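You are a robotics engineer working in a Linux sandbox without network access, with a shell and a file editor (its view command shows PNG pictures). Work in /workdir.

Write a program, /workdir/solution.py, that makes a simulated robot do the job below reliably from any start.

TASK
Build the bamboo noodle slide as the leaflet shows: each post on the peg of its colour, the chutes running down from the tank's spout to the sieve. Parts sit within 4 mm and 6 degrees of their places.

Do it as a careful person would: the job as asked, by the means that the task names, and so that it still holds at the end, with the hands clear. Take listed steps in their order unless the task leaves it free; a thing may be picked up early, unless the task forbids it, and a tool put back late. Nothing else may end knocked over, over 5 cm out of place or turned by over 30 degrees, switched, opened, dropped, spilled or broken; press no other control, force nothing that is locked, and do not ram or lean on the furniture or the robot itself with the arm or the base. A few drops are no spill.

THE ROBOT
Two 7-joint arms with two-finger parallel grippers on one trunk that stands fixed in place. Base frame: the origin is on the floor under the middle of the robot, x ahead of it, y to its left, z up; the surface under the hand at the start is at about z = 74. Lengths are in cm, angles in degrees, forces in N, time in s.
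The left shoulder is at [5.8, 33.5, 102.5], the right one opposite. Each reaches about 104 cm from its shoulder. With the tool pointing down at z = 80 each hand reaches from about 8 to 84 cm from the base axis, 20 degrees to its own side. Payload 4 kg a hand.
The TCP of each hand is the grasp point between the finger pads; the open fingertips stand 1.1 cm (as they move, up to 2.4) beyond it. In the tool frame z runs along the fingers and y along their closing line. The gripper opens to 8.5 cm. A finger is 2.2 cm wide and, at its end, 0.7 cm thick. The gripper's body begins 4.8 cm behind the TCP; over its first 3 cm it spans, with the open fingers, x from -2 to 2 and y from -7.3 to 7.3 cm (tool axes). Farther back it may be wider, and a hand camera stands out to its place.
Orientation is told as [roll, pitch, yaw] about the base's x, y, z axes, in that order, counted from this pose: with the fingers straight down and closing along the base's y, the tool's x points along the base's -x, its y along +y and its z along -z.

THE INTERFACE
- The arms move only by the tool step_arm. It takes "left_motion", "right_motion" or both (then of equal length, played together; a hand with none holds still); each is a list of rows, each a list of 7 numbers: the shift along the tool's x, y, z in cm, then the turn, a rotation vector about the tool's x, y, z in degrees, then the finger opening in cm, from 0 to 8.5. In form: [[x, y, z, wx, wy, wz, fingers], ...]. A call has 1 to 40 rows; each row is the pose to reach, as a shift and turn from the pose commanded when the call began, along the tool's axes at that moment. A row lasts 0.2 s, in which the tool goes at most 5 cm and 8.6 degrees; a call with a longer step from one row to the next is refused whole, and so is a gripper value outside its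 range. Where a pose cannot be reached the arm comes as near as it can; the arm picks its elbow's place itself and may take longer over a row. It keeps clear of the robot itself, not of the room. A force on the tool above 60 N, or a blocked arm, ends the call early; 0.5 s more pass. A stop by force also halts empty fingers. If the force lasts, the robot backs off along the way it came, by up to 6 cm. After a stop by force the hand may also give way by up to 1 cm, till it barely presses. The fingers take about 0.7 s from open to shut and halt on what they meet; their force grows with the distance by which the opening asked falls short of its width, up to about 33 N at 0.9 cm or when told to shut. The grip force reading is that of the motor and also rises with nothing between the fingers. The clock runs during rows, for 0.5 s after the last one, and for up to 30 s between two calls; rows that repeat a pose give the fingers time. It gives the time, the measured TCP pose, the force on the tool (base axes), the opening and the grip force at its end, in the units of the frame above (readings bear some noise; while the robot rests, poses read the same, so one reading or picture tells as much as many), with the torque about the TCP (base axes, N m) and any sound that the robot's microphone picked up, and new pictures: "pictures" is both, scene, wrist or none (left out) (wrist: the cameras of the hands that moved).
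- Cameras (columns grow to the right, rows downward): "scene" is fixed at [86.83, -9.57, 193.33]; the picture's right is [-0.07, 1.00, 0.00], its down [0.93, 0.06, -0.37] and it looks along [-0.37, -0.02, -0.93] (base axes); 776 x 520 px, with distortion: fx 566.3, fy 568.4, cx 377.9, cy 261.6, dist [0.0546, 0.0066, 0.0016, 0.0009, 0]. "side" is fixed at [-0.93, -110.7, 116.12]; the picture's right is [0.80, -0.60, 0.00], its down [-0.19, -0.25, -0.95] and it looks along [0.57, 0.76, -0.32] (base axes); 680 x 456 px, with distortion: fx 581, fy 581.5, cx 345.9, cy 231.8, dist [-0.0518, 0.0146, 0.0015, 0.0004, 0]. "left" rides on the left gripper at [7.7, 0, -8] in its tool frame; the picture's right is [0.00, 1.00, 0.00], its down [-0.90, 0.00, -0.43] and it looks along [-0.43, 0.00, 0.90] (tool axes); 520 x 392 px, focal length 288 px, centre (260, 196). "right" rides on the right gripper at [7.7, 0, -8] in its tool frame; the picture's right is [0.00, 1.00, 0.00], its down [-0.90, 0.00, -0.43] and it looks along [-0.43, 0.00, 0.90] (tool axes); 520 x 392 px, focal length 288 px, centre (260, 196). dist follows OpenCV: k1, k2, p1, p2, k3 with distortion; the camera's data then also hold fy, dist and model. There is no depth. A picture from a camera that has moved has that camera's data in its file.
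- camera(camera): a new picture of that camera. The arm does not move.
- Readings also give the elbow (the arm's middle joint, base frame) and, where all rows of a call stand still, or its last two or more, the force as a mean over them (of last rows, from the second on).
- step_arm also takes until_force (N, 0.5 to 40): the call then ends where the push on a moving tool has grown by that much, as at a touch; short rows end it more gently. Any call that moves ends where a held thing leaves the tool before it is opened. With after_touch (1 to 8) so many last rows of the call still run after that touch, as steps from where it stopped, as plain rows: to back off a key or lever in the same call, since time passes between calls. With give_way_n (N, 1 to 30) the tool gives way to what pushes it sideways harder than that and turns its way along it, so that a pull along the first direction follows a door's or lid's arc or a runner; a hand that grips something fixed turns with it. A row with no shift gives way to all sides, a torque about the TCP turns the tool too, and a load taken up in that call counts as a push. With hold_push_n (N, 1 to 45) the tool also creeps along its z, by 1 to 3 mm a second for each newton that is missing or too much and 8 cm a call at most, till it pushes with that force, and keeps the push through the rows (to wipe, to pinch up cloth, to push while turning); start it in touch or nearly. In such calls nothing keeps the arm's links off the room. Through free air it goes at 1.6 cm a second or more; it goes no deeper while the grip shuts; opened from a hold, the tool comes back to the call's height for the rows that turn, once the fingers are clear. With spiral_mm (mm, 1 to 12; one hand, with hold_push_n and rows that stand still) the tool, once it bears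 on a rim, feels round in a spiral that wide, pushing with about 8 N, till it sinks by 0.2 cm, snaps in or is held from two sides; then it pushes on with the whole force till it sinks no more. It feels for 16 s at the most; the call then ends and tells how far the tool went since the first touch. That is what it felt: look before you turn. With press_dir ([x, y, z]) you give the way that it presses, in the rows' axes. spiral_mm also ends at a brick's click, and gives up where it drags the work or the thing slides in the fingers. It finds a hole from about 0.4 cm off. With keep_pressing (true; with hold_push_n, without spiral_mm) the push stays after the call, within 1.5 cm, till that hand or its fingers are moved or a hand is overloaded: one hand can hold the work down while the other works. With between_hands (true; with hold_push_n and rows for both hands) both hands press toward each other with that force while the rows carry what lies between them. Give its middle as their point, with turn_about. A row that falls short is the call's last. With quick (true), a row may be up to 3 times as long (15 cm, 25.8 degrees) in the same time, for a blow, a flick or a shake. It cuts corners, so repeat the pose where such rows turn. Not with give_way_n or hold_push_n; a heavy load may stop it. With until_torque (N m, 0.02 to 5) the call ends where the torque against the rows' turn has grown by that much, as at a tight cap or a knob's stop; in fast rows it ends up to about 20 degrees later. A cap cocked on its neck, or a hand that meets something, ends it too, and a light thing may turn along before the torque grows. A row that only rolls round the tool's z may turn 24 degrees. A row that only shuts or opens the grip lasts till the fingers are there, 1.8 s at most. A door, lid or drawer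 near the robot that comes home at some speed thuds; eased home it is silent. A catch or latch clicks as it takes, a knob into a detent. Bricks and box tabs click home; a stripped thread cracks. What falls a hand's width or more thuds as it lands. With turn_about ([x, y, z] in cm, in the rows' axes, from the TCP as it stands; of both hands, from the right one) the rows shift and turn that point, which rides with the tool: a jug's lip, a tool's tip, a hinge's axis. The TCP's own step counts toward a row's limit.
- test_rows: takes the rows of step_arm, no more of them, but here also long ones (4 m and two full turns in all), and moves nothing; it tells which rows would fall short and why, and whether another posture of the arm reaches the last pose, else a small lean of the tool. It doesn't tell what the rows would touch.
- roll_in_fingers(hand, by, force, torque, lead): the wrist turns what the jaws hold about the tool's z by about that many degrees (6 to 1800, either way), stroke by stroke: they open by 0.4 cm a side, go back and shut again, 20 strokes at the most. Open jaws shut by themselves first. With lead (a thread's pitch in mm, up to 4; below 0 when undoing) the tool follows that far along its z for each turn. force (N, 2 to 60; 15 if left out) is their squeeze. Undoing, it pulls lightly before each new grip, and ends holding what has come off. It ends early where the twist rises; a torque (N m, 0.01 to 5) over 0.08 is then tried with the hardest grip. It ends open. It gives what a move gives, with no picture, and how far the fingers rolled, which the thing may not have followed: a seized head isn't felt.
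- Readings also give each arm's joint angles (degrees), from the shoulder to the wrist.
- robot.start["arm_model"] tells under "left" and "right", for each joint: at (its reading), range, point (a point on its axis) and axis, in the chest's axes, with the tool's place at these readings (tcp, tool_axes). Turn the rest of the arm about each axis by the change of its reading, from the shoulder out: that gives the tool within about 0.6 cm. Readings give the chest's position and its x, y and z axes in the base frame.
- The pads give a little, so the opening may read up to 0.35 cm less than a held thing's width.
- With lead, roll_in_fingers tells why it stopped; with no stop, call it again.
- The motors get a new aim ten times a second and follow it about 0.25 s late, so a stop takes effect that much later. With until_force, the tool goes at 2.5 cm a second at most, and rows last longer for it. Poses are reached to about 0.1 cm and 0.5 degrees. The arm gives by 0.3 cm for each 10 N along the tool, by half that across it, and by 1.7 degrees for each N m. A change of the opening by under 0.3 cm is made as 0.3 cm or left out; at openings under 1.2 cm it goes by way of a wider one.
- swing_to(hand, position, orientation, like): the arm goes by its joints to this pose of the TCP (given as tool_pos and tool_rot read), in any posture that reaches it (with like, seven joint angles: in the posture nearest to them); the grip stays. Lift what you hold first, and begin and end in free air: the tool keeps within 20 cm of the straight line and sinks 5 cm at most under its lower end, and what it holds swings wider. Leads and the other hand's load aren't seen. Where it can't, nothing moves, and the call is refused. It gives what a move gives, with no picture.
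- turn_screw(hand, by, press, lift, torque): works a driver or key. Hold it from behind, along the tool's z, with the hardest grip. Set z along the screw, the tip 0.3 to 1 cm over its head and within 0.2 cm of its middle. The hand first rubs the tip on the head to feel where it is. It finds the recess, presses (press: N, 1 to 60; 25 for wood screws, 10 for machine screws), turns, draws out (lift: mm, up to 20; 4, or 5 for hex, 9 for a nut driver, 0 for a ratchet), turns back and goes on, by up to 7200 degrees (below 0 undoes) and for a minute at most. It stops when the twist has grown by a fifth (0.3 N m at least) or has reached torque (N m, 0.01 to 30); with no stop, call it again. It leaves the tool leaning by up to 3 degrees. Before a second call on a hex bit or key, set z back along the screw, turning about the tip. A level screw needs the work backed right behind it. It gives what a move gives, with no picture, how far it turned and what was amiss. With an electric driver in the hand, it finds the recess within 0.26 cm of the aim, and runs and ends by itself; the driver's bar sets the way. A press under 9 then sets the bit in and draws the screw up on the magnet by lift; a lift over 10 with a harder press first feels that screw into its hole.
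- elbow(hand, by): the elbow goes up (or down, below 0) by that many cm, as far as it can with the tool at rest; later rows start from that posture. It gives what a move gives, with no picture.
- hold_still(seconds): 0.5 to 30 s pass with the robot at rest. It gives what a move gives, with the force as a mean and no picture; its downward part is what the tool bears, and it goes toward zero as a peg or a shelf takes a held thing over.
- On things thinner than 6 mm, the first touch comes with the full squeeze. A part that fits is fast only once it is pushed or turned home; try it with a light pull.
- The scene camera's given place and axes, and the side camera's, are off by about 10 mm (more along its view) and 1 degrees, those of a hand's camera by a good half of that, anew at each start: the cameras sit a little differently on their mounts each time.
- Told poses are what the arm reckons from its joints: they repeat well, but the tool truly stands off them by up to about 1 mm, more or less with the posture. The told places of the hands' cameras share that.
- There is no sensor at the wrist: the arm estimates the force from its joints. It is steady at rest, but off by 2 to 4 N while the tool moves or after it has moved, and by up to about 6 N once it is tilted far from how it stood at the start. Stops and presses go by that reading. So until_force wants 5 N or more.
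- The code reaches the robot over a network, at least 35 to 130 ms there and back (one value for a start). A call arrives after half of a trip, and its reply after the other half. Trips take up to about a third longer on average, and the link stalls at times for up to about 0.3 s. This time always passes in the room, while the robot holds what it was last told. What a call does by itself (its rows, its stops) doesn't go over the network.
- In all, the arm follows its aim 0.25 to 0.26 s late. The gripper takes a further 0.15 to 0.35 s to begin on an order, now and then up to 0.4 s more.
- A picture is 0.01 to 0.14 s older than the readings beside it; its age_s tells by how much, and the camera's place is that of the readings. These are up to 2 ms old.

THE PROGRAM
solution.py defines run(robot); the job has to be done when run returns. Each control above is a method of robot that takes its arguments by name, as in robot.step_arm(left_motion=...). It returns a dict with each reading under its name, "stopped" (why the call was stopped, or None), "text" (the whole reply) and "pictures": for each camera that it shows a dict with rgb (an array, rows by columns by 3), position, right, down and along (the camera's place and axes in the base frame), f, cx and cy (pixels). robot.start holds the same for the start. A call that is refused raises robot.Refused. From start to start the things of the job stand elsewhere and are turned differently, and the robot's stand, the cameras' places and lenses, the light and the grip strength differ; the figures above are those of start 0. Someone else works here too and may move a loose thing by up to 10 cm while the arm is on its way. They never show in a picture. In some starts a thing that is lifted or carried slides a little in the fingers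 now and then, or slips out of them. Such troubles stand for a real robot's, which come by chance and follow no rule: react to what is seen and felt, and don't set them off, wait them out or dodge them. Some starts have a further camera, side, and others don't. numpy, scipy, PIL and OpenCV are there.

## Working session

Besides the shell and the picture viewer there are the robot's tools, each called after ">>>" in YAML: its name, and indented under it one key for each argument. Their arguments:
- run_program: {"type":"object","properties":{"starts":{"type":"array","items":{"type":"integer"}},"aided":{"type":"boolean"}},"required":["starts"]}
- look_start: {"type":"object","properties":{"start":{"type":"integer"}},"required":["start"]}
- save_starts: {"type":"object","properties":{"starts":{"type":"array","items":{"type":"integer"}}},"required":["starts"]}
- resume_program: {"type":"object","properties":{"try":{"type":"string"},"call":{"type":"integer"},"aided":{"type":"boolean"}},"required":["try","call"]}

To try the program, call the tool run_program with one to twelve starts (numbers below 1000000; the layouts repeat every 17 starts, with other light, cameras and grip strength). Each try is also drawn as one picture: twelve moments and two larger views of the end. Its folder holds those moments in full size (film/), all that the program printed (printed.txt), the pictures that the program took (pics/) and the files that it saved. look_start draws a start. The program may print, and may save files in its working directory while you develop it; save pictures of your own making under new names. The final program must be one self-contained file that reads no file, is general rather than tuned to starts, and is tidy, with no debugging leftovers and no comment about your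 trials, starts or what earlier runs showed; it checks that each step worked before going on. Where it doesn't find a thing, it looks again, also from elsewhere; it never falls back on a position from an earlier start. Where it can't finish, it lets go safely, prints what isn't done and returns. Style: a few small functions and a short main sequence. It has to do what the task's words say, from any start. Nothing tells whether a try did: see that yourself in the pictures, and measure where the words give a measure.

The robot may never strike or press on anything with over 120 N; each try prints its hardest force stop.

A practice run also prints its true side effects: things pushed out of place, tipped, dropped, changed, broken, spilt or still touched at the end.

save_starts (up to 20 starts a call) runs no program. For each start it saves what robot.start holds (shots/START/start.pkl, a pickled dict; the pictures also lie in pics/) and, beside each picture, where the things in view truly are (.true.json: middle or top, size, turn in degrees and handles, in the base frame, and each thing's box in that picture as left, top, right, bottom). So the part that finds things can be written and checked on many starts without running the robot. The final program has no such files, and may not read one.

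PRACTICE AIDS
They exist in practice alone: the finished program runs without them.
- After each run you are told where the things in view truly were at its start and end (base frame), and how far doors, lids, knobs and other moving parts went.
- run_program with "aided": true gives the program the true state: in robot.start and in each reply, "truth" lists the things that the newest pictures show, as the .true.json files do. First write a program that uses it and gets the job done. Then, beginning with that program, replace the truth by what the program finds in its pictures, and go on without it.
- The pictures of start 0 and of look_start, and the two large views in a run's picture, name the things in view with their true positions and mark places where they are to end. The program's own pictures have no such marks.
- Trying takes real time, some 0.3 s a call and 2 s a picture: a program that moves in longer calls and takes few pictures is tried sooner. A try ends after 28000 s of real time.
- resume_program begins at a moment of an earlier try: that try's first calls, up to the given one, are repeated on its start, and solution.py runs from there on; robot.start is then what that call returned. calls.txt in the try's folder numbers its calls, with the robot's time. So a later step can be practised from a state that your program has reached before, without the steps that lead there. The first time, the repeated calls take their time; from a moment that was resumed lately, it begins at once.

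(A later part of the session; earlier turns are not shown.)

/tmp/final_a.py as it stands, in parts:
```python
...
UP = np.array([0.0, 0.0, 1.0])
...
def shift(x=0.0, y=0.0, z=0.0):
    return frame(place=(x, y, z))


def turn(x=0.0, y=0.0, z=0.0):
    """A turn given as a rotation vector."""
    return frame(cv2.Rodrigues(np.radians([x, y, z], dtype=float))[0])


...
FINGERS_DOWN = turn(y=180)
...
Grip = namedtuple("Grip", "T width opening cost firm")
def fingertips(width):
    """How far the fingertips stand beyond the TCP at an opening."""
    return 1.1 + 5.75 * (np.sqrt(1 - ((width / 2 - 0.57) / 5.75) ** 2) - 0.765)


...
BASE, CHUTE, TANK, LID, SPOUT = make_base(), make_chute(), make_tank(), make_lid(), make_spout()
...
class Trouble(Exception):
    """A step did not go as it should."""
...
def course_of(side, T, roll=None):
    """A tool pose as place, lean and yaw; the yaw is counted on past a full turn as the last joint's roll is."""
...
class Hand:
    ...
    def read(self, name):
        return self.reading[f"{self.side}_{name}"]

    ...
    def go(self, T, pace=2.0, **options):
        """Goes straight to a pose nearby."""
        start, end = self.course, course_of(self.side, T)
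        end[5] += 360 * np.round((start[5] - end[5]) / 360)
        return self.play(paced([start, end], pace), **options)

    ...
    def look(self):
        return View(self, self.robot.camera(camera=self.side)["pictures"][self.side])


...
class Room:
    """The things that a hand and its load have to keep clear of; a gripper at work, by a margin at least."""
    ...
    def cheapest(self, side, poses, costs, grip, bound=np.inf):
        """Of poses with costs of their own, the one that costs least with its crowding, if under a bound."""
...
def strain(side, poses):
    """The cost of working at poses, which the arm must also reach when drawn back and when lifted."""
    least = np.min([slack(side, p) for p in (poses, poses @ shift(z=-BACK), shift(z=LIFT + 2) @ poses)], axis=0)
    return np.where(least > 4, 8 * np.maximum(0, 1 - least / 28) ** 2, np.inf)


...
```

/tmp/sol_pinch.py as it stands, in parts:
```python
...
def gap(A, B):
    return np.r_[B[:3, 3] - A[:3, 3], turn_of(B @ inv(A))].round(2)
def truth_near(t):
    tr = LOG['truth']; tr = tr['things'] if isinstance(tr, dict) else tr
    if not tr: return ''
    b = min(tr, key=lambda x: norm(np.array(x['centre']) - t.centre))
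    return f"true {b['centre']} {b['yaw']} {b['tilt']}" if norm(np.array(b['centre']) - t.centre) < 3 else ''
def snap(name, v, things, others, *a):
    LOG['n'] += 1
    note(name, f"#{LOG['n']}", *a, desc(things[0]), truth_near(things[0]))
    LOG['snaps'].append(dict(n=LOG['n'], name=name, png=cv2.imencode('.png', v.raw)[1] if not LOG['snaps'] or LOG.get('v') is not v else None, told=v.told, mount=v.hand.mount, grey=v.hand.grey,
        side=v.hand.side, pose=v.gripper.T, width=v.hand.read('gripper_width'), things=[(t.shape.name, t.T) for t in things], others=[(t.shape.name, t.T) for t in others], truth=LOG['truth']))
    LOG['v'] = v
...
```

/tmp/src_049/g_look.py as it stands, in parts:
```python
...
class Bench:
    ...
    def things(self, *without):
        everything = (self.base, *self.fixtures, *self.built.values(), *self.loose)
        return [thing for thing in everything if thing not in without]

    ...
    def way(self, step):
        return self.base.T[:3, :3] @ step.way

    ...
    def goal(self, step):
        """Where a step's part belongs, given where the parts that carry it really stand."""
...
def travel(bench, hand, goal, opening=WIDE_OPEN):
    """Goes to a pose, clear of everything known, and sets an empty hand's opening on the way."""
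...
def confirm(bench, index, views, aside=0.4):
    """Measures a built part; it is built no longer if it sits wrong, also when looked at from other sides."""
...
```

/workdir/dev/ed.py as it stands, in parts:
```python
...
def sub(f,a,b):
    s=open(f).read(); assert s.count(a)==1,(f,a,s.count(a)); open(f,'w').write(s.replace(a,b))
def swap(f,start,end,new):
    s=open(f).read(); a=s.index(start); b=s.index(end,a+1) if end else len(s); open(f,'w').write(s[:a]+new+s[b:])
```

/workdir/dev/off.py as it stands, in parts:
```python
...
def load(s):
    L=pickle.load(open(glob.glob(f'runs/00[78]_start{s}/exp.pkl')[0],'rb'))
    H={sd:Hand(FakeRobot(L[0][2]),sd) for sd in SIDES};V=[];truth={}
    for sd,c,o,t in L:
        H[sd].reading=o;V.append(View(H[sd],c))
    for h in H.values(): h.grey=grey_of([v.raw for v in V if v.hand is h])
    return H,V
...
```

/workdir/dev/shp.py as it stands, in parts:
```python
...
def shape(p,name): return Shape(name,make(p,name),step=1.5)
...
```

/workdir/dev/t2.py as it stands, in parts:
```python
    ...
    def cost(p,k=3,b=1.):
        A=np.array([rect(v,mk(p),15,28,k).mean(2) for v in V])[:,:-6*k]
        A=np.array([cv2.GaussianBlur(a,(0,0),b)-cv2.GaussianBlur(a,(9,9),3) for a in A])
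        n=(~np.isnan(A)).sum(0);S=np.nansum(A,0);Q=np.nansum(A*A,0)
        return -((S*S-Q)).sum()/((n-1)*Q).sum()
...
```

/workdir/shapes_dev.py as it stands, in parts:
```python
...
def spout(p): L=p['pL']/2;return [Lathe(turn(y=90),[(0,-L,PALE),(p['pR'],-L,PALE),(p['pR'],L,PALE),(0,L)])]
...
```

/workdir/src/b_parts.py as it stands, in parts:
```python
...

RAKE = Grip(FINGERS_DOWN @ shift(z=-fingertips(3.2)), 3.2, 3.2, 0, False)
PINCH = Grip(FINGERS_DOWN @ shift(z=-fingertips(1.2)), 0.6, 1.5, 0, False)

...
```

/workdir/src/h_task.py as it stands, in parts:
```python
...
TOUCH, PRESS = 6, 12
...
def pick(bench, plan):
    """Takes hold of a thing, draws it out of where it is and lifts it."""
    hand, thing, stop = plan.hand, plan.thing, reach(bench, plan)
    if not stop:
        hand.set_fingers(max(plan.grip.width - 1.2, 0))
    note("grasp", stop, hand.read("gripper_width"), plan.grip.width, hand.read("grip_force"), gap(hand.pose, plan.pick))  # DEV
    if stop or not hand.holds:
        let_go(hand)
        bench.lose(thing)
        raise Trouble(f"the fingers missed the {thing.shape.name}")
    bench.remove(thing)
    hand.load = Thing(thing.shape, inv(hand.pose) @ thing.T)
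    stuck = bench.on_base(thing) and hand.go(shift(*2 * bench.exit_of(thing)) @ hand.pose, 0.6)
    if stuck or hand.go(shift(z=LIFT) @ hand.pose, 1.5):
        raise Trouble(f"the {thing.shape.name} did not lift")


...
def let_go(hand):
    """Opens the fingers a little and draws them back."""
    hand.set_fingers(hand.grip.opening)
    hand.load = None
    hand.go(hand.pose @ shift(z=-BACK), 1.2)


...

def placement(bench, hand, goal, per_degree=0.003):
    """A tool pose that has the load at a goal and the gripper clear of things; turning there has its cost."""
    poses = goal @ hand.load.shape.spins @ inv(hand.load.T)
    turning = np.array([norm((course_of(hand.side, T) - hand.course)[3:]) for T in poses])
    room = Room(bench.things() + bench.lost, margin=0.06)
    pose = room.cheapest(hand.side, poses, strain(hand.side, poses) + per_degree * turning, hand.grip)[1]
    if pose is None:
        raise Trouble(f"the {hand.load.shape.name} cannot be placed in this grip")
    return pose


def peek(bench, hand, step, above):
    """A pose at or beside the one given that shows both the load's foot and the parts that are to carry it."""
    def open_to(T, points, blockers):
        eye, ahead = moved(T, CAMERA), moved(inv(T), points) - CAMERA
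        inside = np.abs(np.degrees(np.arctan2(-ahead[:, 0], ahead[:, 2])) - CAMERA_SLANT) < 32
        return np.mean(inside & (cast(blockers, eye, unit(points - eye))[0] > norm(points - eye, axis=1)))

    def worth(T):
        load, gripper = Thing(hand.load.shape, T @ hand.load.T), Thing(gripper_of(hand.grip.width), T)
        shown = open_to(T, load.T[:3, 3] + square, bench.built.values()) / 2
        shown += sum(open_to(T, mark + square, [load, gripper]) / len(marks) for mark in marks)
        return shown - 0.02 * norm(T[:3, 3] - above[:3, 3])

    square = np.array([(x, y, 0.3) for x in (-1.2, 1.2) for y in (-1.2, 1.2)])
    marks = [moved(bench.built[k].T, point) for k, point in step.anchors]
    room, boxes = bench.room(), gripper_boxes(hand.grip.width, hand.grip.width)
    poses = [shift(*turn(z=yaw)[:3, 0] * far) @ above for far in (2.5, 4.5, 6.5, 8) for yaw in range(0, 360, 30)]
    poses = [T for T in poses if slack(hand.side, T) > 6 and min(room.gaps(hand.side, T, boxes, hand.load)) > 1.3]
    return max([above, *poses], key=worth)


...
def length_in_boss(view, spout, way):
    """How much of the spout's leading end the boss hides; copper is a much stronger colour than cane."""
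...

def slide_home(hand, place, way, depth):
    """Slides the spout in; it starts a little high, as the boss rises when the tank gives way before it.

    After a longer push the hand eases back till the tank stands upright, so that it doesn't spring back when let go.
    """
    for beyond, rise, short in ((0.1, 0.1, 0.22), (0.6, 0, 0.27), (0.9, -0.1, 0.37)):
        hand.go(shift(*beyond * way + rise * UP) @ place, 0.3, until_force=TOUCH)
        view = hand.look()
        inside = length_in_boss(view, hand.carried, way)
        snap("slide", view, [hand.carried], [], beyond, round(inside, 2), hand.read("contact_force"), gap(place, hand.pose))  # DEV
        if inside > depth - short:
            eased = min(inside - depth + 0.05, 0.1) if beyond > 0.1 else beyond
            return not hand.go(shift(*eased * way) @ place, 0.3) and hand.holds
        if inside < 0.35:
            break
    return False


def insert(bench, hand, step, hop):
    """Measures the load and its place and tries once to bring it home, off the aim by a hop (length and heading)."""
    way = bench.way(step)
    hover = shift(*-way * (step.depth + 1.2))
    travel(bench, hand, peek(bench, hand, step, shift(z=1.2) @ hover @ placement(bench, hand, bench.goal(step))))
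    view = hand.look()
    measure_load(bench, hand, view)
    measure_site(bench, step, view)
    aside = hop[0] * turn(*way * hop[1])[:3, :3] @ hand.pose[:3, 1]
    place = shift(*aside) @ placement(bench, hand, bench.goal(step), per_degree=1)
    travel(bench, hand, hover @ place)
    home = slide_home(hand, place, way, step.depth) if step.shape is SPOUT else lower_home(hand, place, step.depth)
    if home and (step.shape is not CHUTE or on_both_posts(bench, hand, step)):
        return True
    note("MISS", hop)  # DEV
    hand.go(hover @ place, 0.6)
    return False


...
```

View /workdir/runs/051_start102/film.png

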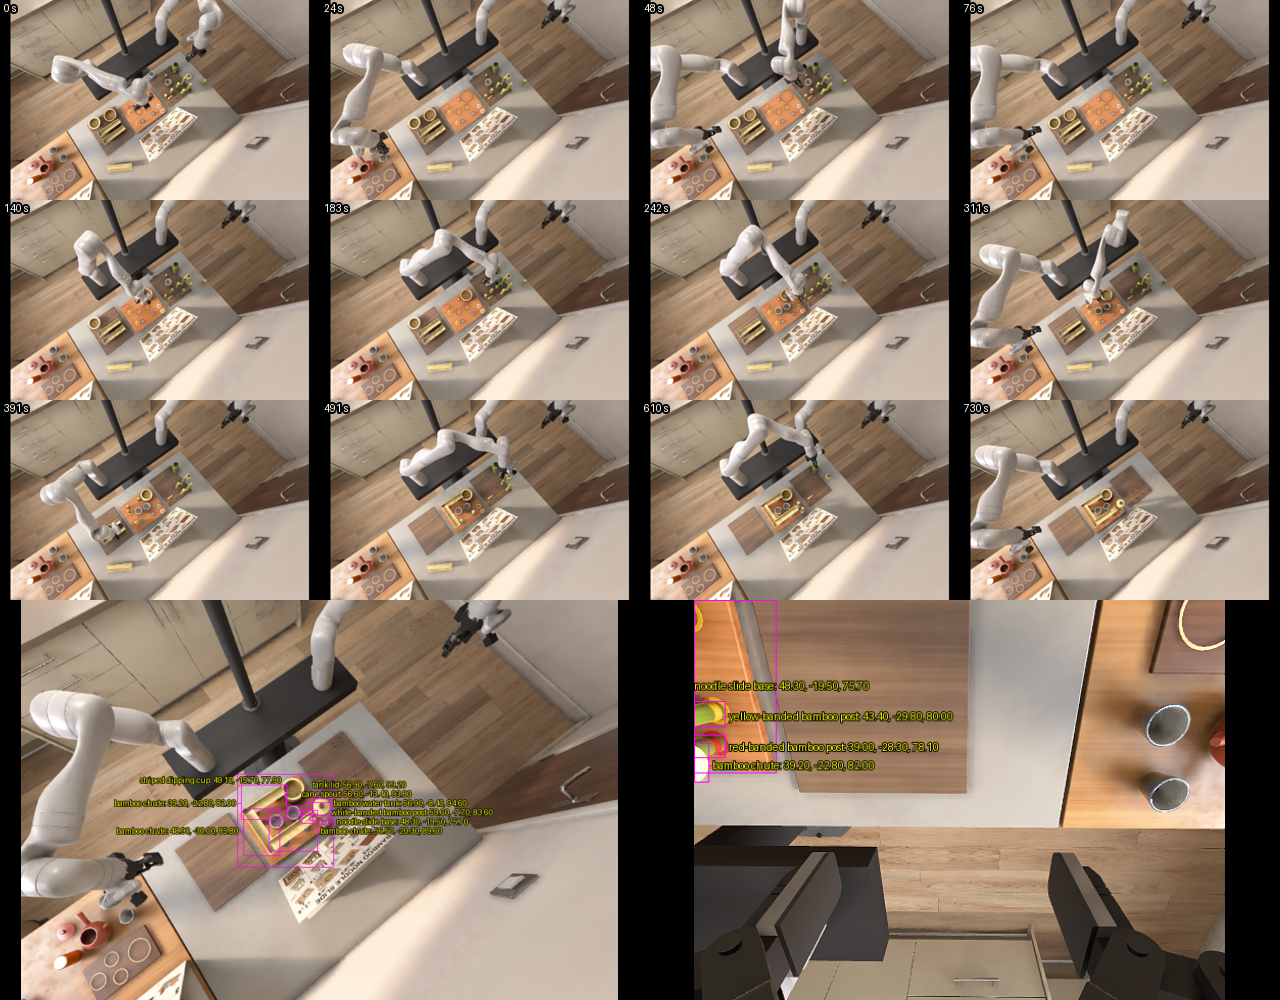

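```bash
cd /workdir && cat > /tmp/e3.py <<'EOF'
exec(open('dev/ed.py').read())
sub(B, '''RAKE = Grip(FINGERS_DOWN @ shift(z=-fingertips(3.2)), 3.2, 3.2, 0, False)
''', '''RAKE, SHUT = (Grip(FINGERS_DOWN @ shift(z=-fingertips(width)), width, width, 0, False) for width in (3.2, 0))
''')
swap(H, 'def placement', 'def peek', '''def handiest(bench, hand, poses, grip, per_degree):
    """Of tool poses, the one that suits the arm best with the gripper clear of things; turning there has its cost."""
    turning = np.array([norm((course_of(hand.side, T) - hand.course)[3:]) for T in poses])
    room = Room(bench.things() + bench.lost, margin=0.06)
    return room.cheapest(hand.side, poses, strain(hand.side, poses) + per_degree * turning, grip)[1]


def placement(bench, hand, goal, per_degree=0.003):
    """A tool pose that has the load at a goal."""
    pose = handiest(bench, hand, goal @ hand.load.shape.spins @ inv(hand.load.T), hand.grip, per_degree)
    if pose is None:
        raise Trouble(f"the {hand.load.shape.name} cannot be placed in this grip")
    return pose


''')
swap(H, 'def slide_home', 'def insert', '''def slide_home(hand, place, way, depth):
    """Slides the spout in; it starts a little high, as the boss rises when the tank gives way before it.

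    The hand then eases back till the tank stands upright, so that it doesn't spring back when let go.
    """
    for beyond, rise in ((0.1, 0.1), (0.6, 0), (0.9, -0.1)):
        hand.go(shift(*beyond * way + rise * UP) @ place, 0.3, until_force=TOUCH)
        view = hand.look()
        inside = length_in_boss(view, hand.carried, way)
        snap("slide", view, [hand.carried], [], beyond, round(inside, 2), hand.read("contact_force"), gap(place, hand.pose))  # DEV
        if inside > depth - 0.37:
            return not hand.go(shift(*min(inside - depth + 0.05, 0.1) * way) @ place, 0.3) and hand.holds
        if inside < 0.35:
            break
    return False


def press_home(bench, hand, spout, way):
    """Pushes the spout to the bottom of the boss with shut fingers, which rise a little as its free end has to."""
    clear, stroke = hand.pose, 1.3 * (way + 0.45 * UP)
    snap("before", hand.look(), [spout], [], "tank", truth_near(bench.built[15]))  # DEV
    ends = [spout.T @ turn(y=-90) @ turn(x=roll) @ shift(3.45, 0, -0.45) @ turn(z=flip) @ SHUT.T
            for roll in range(-60, 61, 15) for flip in (0, 180)]
    start = handiest(bench, hand, shift(*-stroke) @ np.array(ends), SHUT, per_degree=0.1)
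    if start is not None:
        travel(bench, hand, start @ shift(z=-2.5), SHUT.opening)
        if not hand.go(start, 0.6, until_force=TOUCH):
            hand.go(shift(*stroke) @ start, 0.2, until_force=TOUCH)
            snap("pressed", hand.look(), [spout], [], bool(hand.reading["stopped"]), hand.read("contact_force"), gap(shift(*stroke) @ start, hand.pose), "tank", truth_near(bench.built[15]))  # DEV
            hand.go(start, 0.2)
        travel(bench, hand, clear, hand.grip.opening)


''')
sub(H, '''    let_go(hand)
    confirm(bench, index, [hand.look()], aside=0.3)
''', '''    let_go(hand)
    if step.shape is SPOUT:
        press_home(bench, hand, bench.built[index], bench.way(step))
    confirm(bench, index, [hand.look()], aside=0.3)
''')
EOF
python /tmp/e3.py; sed -n '/^def travel/,/^def park/p' src/g_look.py; python dev/res.py 051_start102 17
```

```text
def travel(bench, hand, goal, opening=WIDE_OPEN):
    """Goes to a pose, clear of everything known, and sets an empty hand's opening on the way."""
    opening = hand.opening if hand.load else opening
    legs = route(hand, goal, bench.room(), opening, bench.area[0, 0]) if bench.base else high_route(hand, goal)
    up, *onward = (paced(leg, pace) for leg, pace in zip(legs, (2.5, 3, 2.5) if hand.load else (3.5, 4.6, 3)))
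    stop = hand.play(np.vstack([up, *onward]), [hand.opening] * len(up) + [opening] * sum(map(len, onward)))
    note("travel", hand.side, goal[:3, 3], stop, gap(hand.pose, goal), hand.read("joint angles"))  # DEV
    if stop or norm(hand.pose[:3, 3] - goal[:3, 3]) > 0.8:
        raise Trouble(f"the {hand.side} hand was stopped on its way")
    hand.raise_elbow()


def park(bench, hand):
2113 solution.py
call 292
```

>>> resume_program:
  try: "051_start102"
  call: 292
  aided: true

```text
start 102: the program ran to its end; ended at 737 s after 31 calls; force stops 0; side effects: none; picture: runs/052_start102/film.png
truly, at the start (base frame, cm): noodle slide base middle [48.6, -19.4, 75.7], turned -91.0 degrees; red-banded bamboo post middle [51.0, 3.0, 77.3], turned -90.0 degrees; red-banded bamboo post middle [37.2, 14.3, 77.3], turned -138.0 degrees; yellow-banded bamboo post middle [51.0, 9.2, 79.2], turned -90.0 degrees; yellow-banded bamboo post middle [61.6, 36.2, 78.4], turned -4.0 degrees; blue-banded bamboo post middle [51.0, 15.4, 81.1], turned -90.0 degrees; blue-banded bamboo post middle [57.8, 15.4, 81.1], turned -90.0 degrees; white-banded bamboo post middle [51.0, 21.6, 82.8], turned -90.0 degrees; white-banded bamboo post middle [57.8, 21.6, 82.8], turned -90.0 degrees; bamboo chute middle [44.6, -49.6, 77.2], turned 90.0 degrees; bamboo chute middle [51.4, -49.6, 77.2], turned 90.0 degrees; bamboo chute middle [73.7, -59.7, 76.4], turned -122.0 degrees; bamboo water tank middle [35.6, 24.9, 78.5], turned -142.0 degrees; cane spout middle [54.3, 5.4, 75.4], turned -91.0 degrees; tank lid middle [49.2, 30.4, 75.3], turned -135.0 degrees; striped dipping cup middle [43.2, 11.7, 77.1], turned -90.0 degrees
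truly, at the end (base frame, cm): noodle slide base middle [48.3, -19.5, 75.7], turned -92.0 degrees; red-banded bamboo post middle [39.3, -17.3, 78.1], turned -47.0 degrees; red-banded bamboo post middle [39.0, -28.3, 78.1], turned 160.0 degrees; yellow-banded bamboo post middle [54.4, -30.2, 80.0], turned -94.0 degrees; yellow-banded bamboo post middle [43.4, -29.8, 80.0], turned -46.0 degrees; blue-banded bamboo post middle [56.7, -14.7, 81.9], turned -92.0 degrees; blue-banded bamboo post middle [56.3, -25.8, 81.9], turned 133.0 degrees; white-banded bamboo post middle [59.6, -7.7, 83.6], turned -92.0 degrees; white-banded bamboo post middle [54.3, -7.5, 83.6], turned -91.0 degrees; bamboo chute middle [48.9, -30.0, 85.8], turned 178.0 degrees; bamboo chute middle [39.2, -22.8, 82.0], turned 88.0 degrees; bamboo chute middle [56.5, -20.3, 89.6], turned -92.0 degrees; bamboo water tank middle [56.9, -8.4, 94.6], turned -93.0 degrees; cane spout middle [56.7, -13.3, 93.9], turned 88.0 degrees; tank lid middle [56.9, -7.6, 99.2], turned 148.0 degrees; striped dipping cup middle [49.1, -15.7, 77.9], turned -92.0 degrees
The slide is built.
```

```bash
cd /workdir && cut -c1-250 runs/052_start102/log.txt | head -24; cat dev/sv.py | head -30; n=$(grep "before\|pressed" runs/052_start102/log.txt | sed 's/.*#\([0-9]*\).*/\1/' | tr '\n' ' '); python dev/sv.py 052_start102 $n
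```

```text
[292 0s] STEP 17
[292 0s] plan 17 right 0.2 spout [54.23  5.39 75.37] yaw 179.2 tilt 90.0 [ 54.25   6.59  77.44   0.     0.06 269.17] [ 56.56 -14.26  96.09   0.     0.    86.55] False
[293 670s] travel left [ 42.  62. 108.] None [ 0.15  0.02 -0.06  0.    0.   -0.1 ] [-38.7  20.5   0.7  74.7  -0.3  84.7  39.3]
[294 677s] travel right [54.25  6.59 81.94] None [-0.04 -0.    0.04  0.1  -0.14  0.27] [ 29.   57.3 -24.1  60.8  22.   66.2  36.9]
[295 677s] measure #1 0.56 [ 0.06 -0.04 -0.   -0.   -0.   -0.22] spout [54.28  5.35 75.37] yaw 179.0 tilt 90.0 true [54.3, 5.4, 75.4] -91.0 18
[297 681s] grasp None 1.2 1.2 28.2 [-0.09  0.01  0.   -0.2   0.06 -0.13]
[299 690s] travel right [ 63.38 -12.99  97.29] None [ 0.09 -0.04 -0.01 -0.1   0.06  0.2 ] [  22.6   44.6    8.2   53.2   -5.7   82.6 -109.3]
[300 690s] load #2 0.58 [ 0.06 -0.02  0.01  0.01 -0.31 -0.37] 1.2 spout [ 63.42 -11.77  95.23] yaw 78.2 tilt 89.6 true [63.5, -11.8, 95.3] 87.0 20
[300 690s] site #3 0.42 [-0.11 -0.07  0.   -0.    0.    0.31] base [ 48.31 -19.52  75.7 ] yaw -91.4 tilt 0.0 true [48.3, -19.5, 75.7] -92.0 0
[300 690s] support #4 0.44 [-0.01  0.02 -0.   -0.   -0.    0.76] tank [56.78 -8.34 94.6 ] yaw -92.4 tilt 0.0 true [56.9, -8.4, 94.6] -93.0 0
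[301 695s] travel right [ 56.4  -16.98  96.1 ] None [ 0.03 -0.03  0.04  0.39  0.04 -0.1 ] [  22.9   33.7    8.6   75.9   -4.1   71.  -106.7]
[303 698s] slide #5 0.1 1.3 [-0.9 -1.1  0.4] [ 0.01  0.14  0.11  0.31 -0.07  0.1 ] spout [ 56.6  -12.96  94.14] yaw 76.6 tilt 89.7 true [56.6, -13.1, 94.2] 88.0 20
[307 702s] before #6 tank true [56.9, -8.4, 94.6] -93.0 0 spout [ 56.58 -13.12  94.02] yaw 143.6 tilt 90.0 true [56.6, -13.4, 93.8] 87.0 14
[308 704s] travel right [ 56.41 -17.86  97.91] None [0.03 0.01 0.05 0.   0.   0.43] [  21.8   32.3    9.    74.9   -5.    73.1 -105.5]
[311 708s] pressed #7 False [-0.1 -1.3 -0.2] [-0.03  0.   -0.07 -0.   -0.1   0.17] tank true [56.9, -7.9, 94.6] -93.0 2 spout [ 56.58 -13.12  94.02] yaw 143.6 tilt 90.0 true [56.7, -12.9, 94.0] 88.0 12
[313 712s] travel right [ 56.53 -14.46 100.64] None [-0.06 -0.03  0.07 -0.11 -0.2   0.1 ] [  25.2   33.7    9.3   67.5   -4.9   79.8 -108.9]
[314 712s] placed #8 17 0.46 [ 0.01 -0.27 -0.    0.   -0.    0.29] [ 0.01 -0.27 -0.  ] spout [ 56.59 -13.39  94.02] yaw 142.5 tilt 90.0 true [56.7, -13.3, 93.9] 88.0 10
[315 716s] travel right [ 47.31 -25.18 107.24] None [ 0.   -0.05 -0.03  0.04  0.2   0.19] [  22.8   16.    13.4   83.1   -0.3   82.5 -110.1]
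[317 719s] travel right [ 53.71 -21.49 107.24] None [-0.01  0.01  0.02  0.21 -0.29  0.12] [ 12.5  23.   -3.7  72.7   3.7  81.7 -36.4]
[319 723s] travel right [ 49.31 -13.86 107.24] None [ 0.07  0.05  0.02 -0.05  0.31 -0.18] [  4.9  22.9 -26.2  75.5   7.2  81.3  50.2]
[321 727s] travel right [ 42.91 -17.55 107.24] None [-0.   -0.03 -0.01 -0.06  0.13  0.11] [-10.3  19.4 -44.1  83.9  10.6  84.1 126.3]
[322 727s] placed #9 1 0.68 [-0.01 -0.   -0.   -0.    0.   -0.  ] [ 0.01  0.01 -0.  ] cup [ 49.04 -15.7   77.87] yaw -91.7 tilt 0.0 true [49.1, -15.7, 77.9] -92.0 0
[322 727s] placed #10 2 0.68 [ 0.06  0.09 -0.    0.    0.    0.  ] [-0.03  0.12 -0.  ] cup [ 47.77 -23.35  77.87] yaw -91.7 tilt 0.0 
[322 727s] placed #11 3 0.63 [-0.03 -0.08  0.    0.   -0.    0.  ] [-0.06  0.03  0.  ] sieve [ 40.94 -10.01  78.94] yaw -91.7 tilt 0.0 
"""python dev/sv.py RUN n1 n2 ... : overlay snaps"""
import sys
exec(open('dev/off.py').read())
class H_:
    def __init__(s,d): s.mount=d['mount'];s.grey=d['grey'];s.side=d['side'];s.pose=d['pose'];s.w=d['width']
    def read(s,n): return s.w
def snaps(run):
    S=pickle.load(open(glob.glob(f'runs/{run}*/snaps.pkl')[0],'rb'));png=None
    for d in S:
        if d['png'] is not None: png=d['png']
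        d['png']=png
    return {d['n']:d for d in S}
def view_of(d):
    T=d['told'];raw=cv2.imdecode(d['png'],1)
    return View(H_(d),dict(right=T[:3,0],down=T[:3,1],along=T[:3,2],position=T[:3,3],rgb=raw,f=288.3,cx=260,cy=196))
def things_of(l): return [Thing(SH[n],T) for n,T in l]
if __name__=='__main__':
    S=snaps(sys.argv[1]);ims=[]
    for n in map(int,sys.argv[2:]):
        d=S[n];v=view_of(d)
        im=draw(v,things_of(d['things']),Z=1.5 if len(sys.argv)>4 else 2,others=things_of(d['others']))
        cv2.putText(im,f"{n} {d['name']}",(5,22),0,0.7,(0,255,255),2);ims.append(im)
    while len(ims)%2 and len(ims)>1: ims.append(ims[0]*0)
    cv2.imwrite('v/a.png',np.vstack([np.hstack(ims[i:i+2]) for i in range(0,len(ims),2)]))
```

```bash
cd /workdir && ls && grep -n "def press_home" -B40 -A60 src/h_task.py
```

```text
calib0.py
dev
fitshape.py
fs1.py
fs2.py
fs3.py
lib0.py
mont.py
p1.pkl
p2.pkl
p3.pkl
pics
runs
shapes_dev.py
shots
solution.py
src
start0
util.py
v
150-
151-def on_both_posts(bench, hand, step):
152-    """Whether both legs of the held chute are home; if one has caught, the chute may settle between loose fingers."""
153-    legs, shut = [moved(inv(step.T) @ STEPS[k].T, point) for k, point in step.anchors], hand.opening
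154-    for openings in ((), (hand.grip.width + 0.4, shut)):
155-        for opening in openings:
156-            hand.set_fingers(opening)
157-        measure_load(bench, hand, hand.look())
158-        note("legs", (moved(hand.carried.T, legs) - moved(bench.goal(step), legs)).ravel())  # DEV
159-        if (moved(hand.carried.T, legs) - moved(bench.goal(step), legs))[:, 2].max() < 0.45:
160-            return True
161-    return False
162-
163-
164-def length_in_boss(view, spout, way):
165-    """How much of the spout's leading end the boss hides; copper is a much stronger colour than cane."""
166-    axis = spout.T[:3, 2] * np.sign(spout.T[:3, 2] @ way)
167-    spots = view.project(spout.centre + 0.55 * UP + np.arange(2.4, 0.3, -0.05)[:, None] * axis)[0]
168-    rgb = cv2.remap(view.rgb, spots[None].astype("f4"), None, cv2.INTER_LINEAR)[0]
169-    strength = 1 - rgb.min(1) / (rgb.max(1) + 1)
170-    return 0.2 + 0.05 * np.sum(strength > np.median(strength[-8:]) + 0.2)
171-
172-
173-def slide_home(hand, place, way, depth):
174-    """Slides the spout in; it starts a little high, as the boss rises when the tank gives way before it.
175-
176-    The hand then eases back till the tank stands upright, so that it doesn't spring back when let go.
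177-    """
178-    for beyond, rise in ((0.1, 0.1), (0.6, 0), (0.9, -0.1)):
179-        hand.go(shift(*beyond * way + rise * UP) @ place, 0.3, until_force=TOUCH)
180-        view = hand.look()
181-        inside = length_in_boss(view, hand.carried, way)
182-        snap("slide", view, [hand.carried], [], beyond, round(inside, 2), hand.read("contact_force"), gap(place, hand.pose))  # DEV
183-        if inside > depth - 0.37:
184-            return not hand.go(shift(*min(inside - depth + 0.05, 0.1) * way) @ place, 0.3) and hand.holds
185-        if inside < 0.35:
186-            break
187-    return False
188-
189-
190:def press_home(bench, hand, spout, way):
191-    """Pushes the spout to the bottom of the boss with shut fingers, which rise a little as its free end has to."""
192-    clear, stroke = hand.pose, 1.3 * (way + 0.45 * UP)
193-    snap("before", hand.look(), [spout], [], "tank", truth_near(bench.built[15]))  # DEV
194-    ends = [spout.T @ turn(y=-90) @ turn(x=roll) @ shift(3.45, 0, -0.45) @ turn(z=flip) @ SHUT.T
195-            for roll in range(-60, 61, 15) for flip in (0, 180)]
196-    start = handiest(bench, hand, shift(*-stroke) @ np.array(ends), SHUT, per_degree=0.1)
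197-    if start is not None:
198-        travel(bench, hand, start @ shift(z=-2.5), SHUT.opening)
199-        if not hand.go(start, 0.6, until_force=TOUCH):
200-            hand.go(shift(*stroke) @ start, 0.2, until_force=TOUCH)
201-            snap("pressed", hand.look(), [spout], [], bool(hand.reading["stopped"]), hand.read("contact_force"), gap(shift(*stroke) @ start, hand.pose), "tank", truth_near(bench.built[15]))  # DEV
202-            hand.go(start, 0.2)
203-        travel(bench, hand, clear, hand.grip.opening)
204-
205-
206-def insert(bench, hand, step, hop):
207-    """Measures the load and its place and tries once to bring it home, off the aim by a hop (length and heading)."""
208-    way = bench.way(step)
209-    hover = shift(*-way * (step.depth + 1.2))
210-    travel(bench, hand, peek(bench, hand, step, shift(z=1.2) @ hover @ placement(bench, hand, bench.goal(step))))
211-    view = hand.look()
212-    measure_load(bench, hand, view)
213-    measure_site(bench, step, view)
214-    aside = hop[0] * turn(*way * hop[1])[:3, :3] @ hand.pose[:3, 1]
215-    place = shift(*aside) @ placement(bench, hand, bench.goal(step), per_degree=1)
216-    travel(bench, hand, hover @ place)
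217-    home = slide_home(hand, place, way, step.depth) if step.shape is SPOUT else lower_home(hand, place, step.depth)
218-    if home and (step.shape is not CHUTE or on_both_posts(bench, hand, step)):
219-        return True
220-    note("MISS", hop)  # DEV
221-    hand.go(hover @ place, 0.6)
222-    return False
223-
224-
225-def mount(bench, hand, index):
226-    """Puts the load in its place, lets go and checks that it sits there."""
227-    step, taken = STEPS[index], hand.load.T
228-    for hop in HOPS:
229-        if insert(bench, hand, step, hop):
230-            break
231-        slid = hand.load.T @ inv(taken)
232-        if hop is HOPS[-1] or norm(slid[:3, 3]) > 1 or norm(turn_of(slid)) > 12:
233-            raise Trouble(f"the {step.shape.name} does not go home in this grip")
234-    bench.built[index] = Thing(step.shape, bench.goal(step))
235-    let_go(hand)
236-    if step.shape is SPOUT:
237-        press_home(bench, hand, bench.built[index], bench.way(step))
238-    confirm(bench, index, [hand.look()], aside=0.3)
239-
240-
241-def lower_and_let_go(bench, hand, place):
242-    """Lowers the load toward a pose of the tool till it, or a fingertip, touches, and notes how it comes to lie."""
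243-    hand.go(shift(z=-0.8) @ place, 0.4, until_force=TOUCH)
244-    note("down", gap(place, hand.pose))  # DEV
245-    thing = hand.carried
246-    let_go(hand)
247-    bench.add(refit(thing, [hand.look()], bench.things(), (0.4, 0.4, 0.3, 4, 4, 3))[0])
248-
249-
250-def set_down(bench, hand, spot):
```

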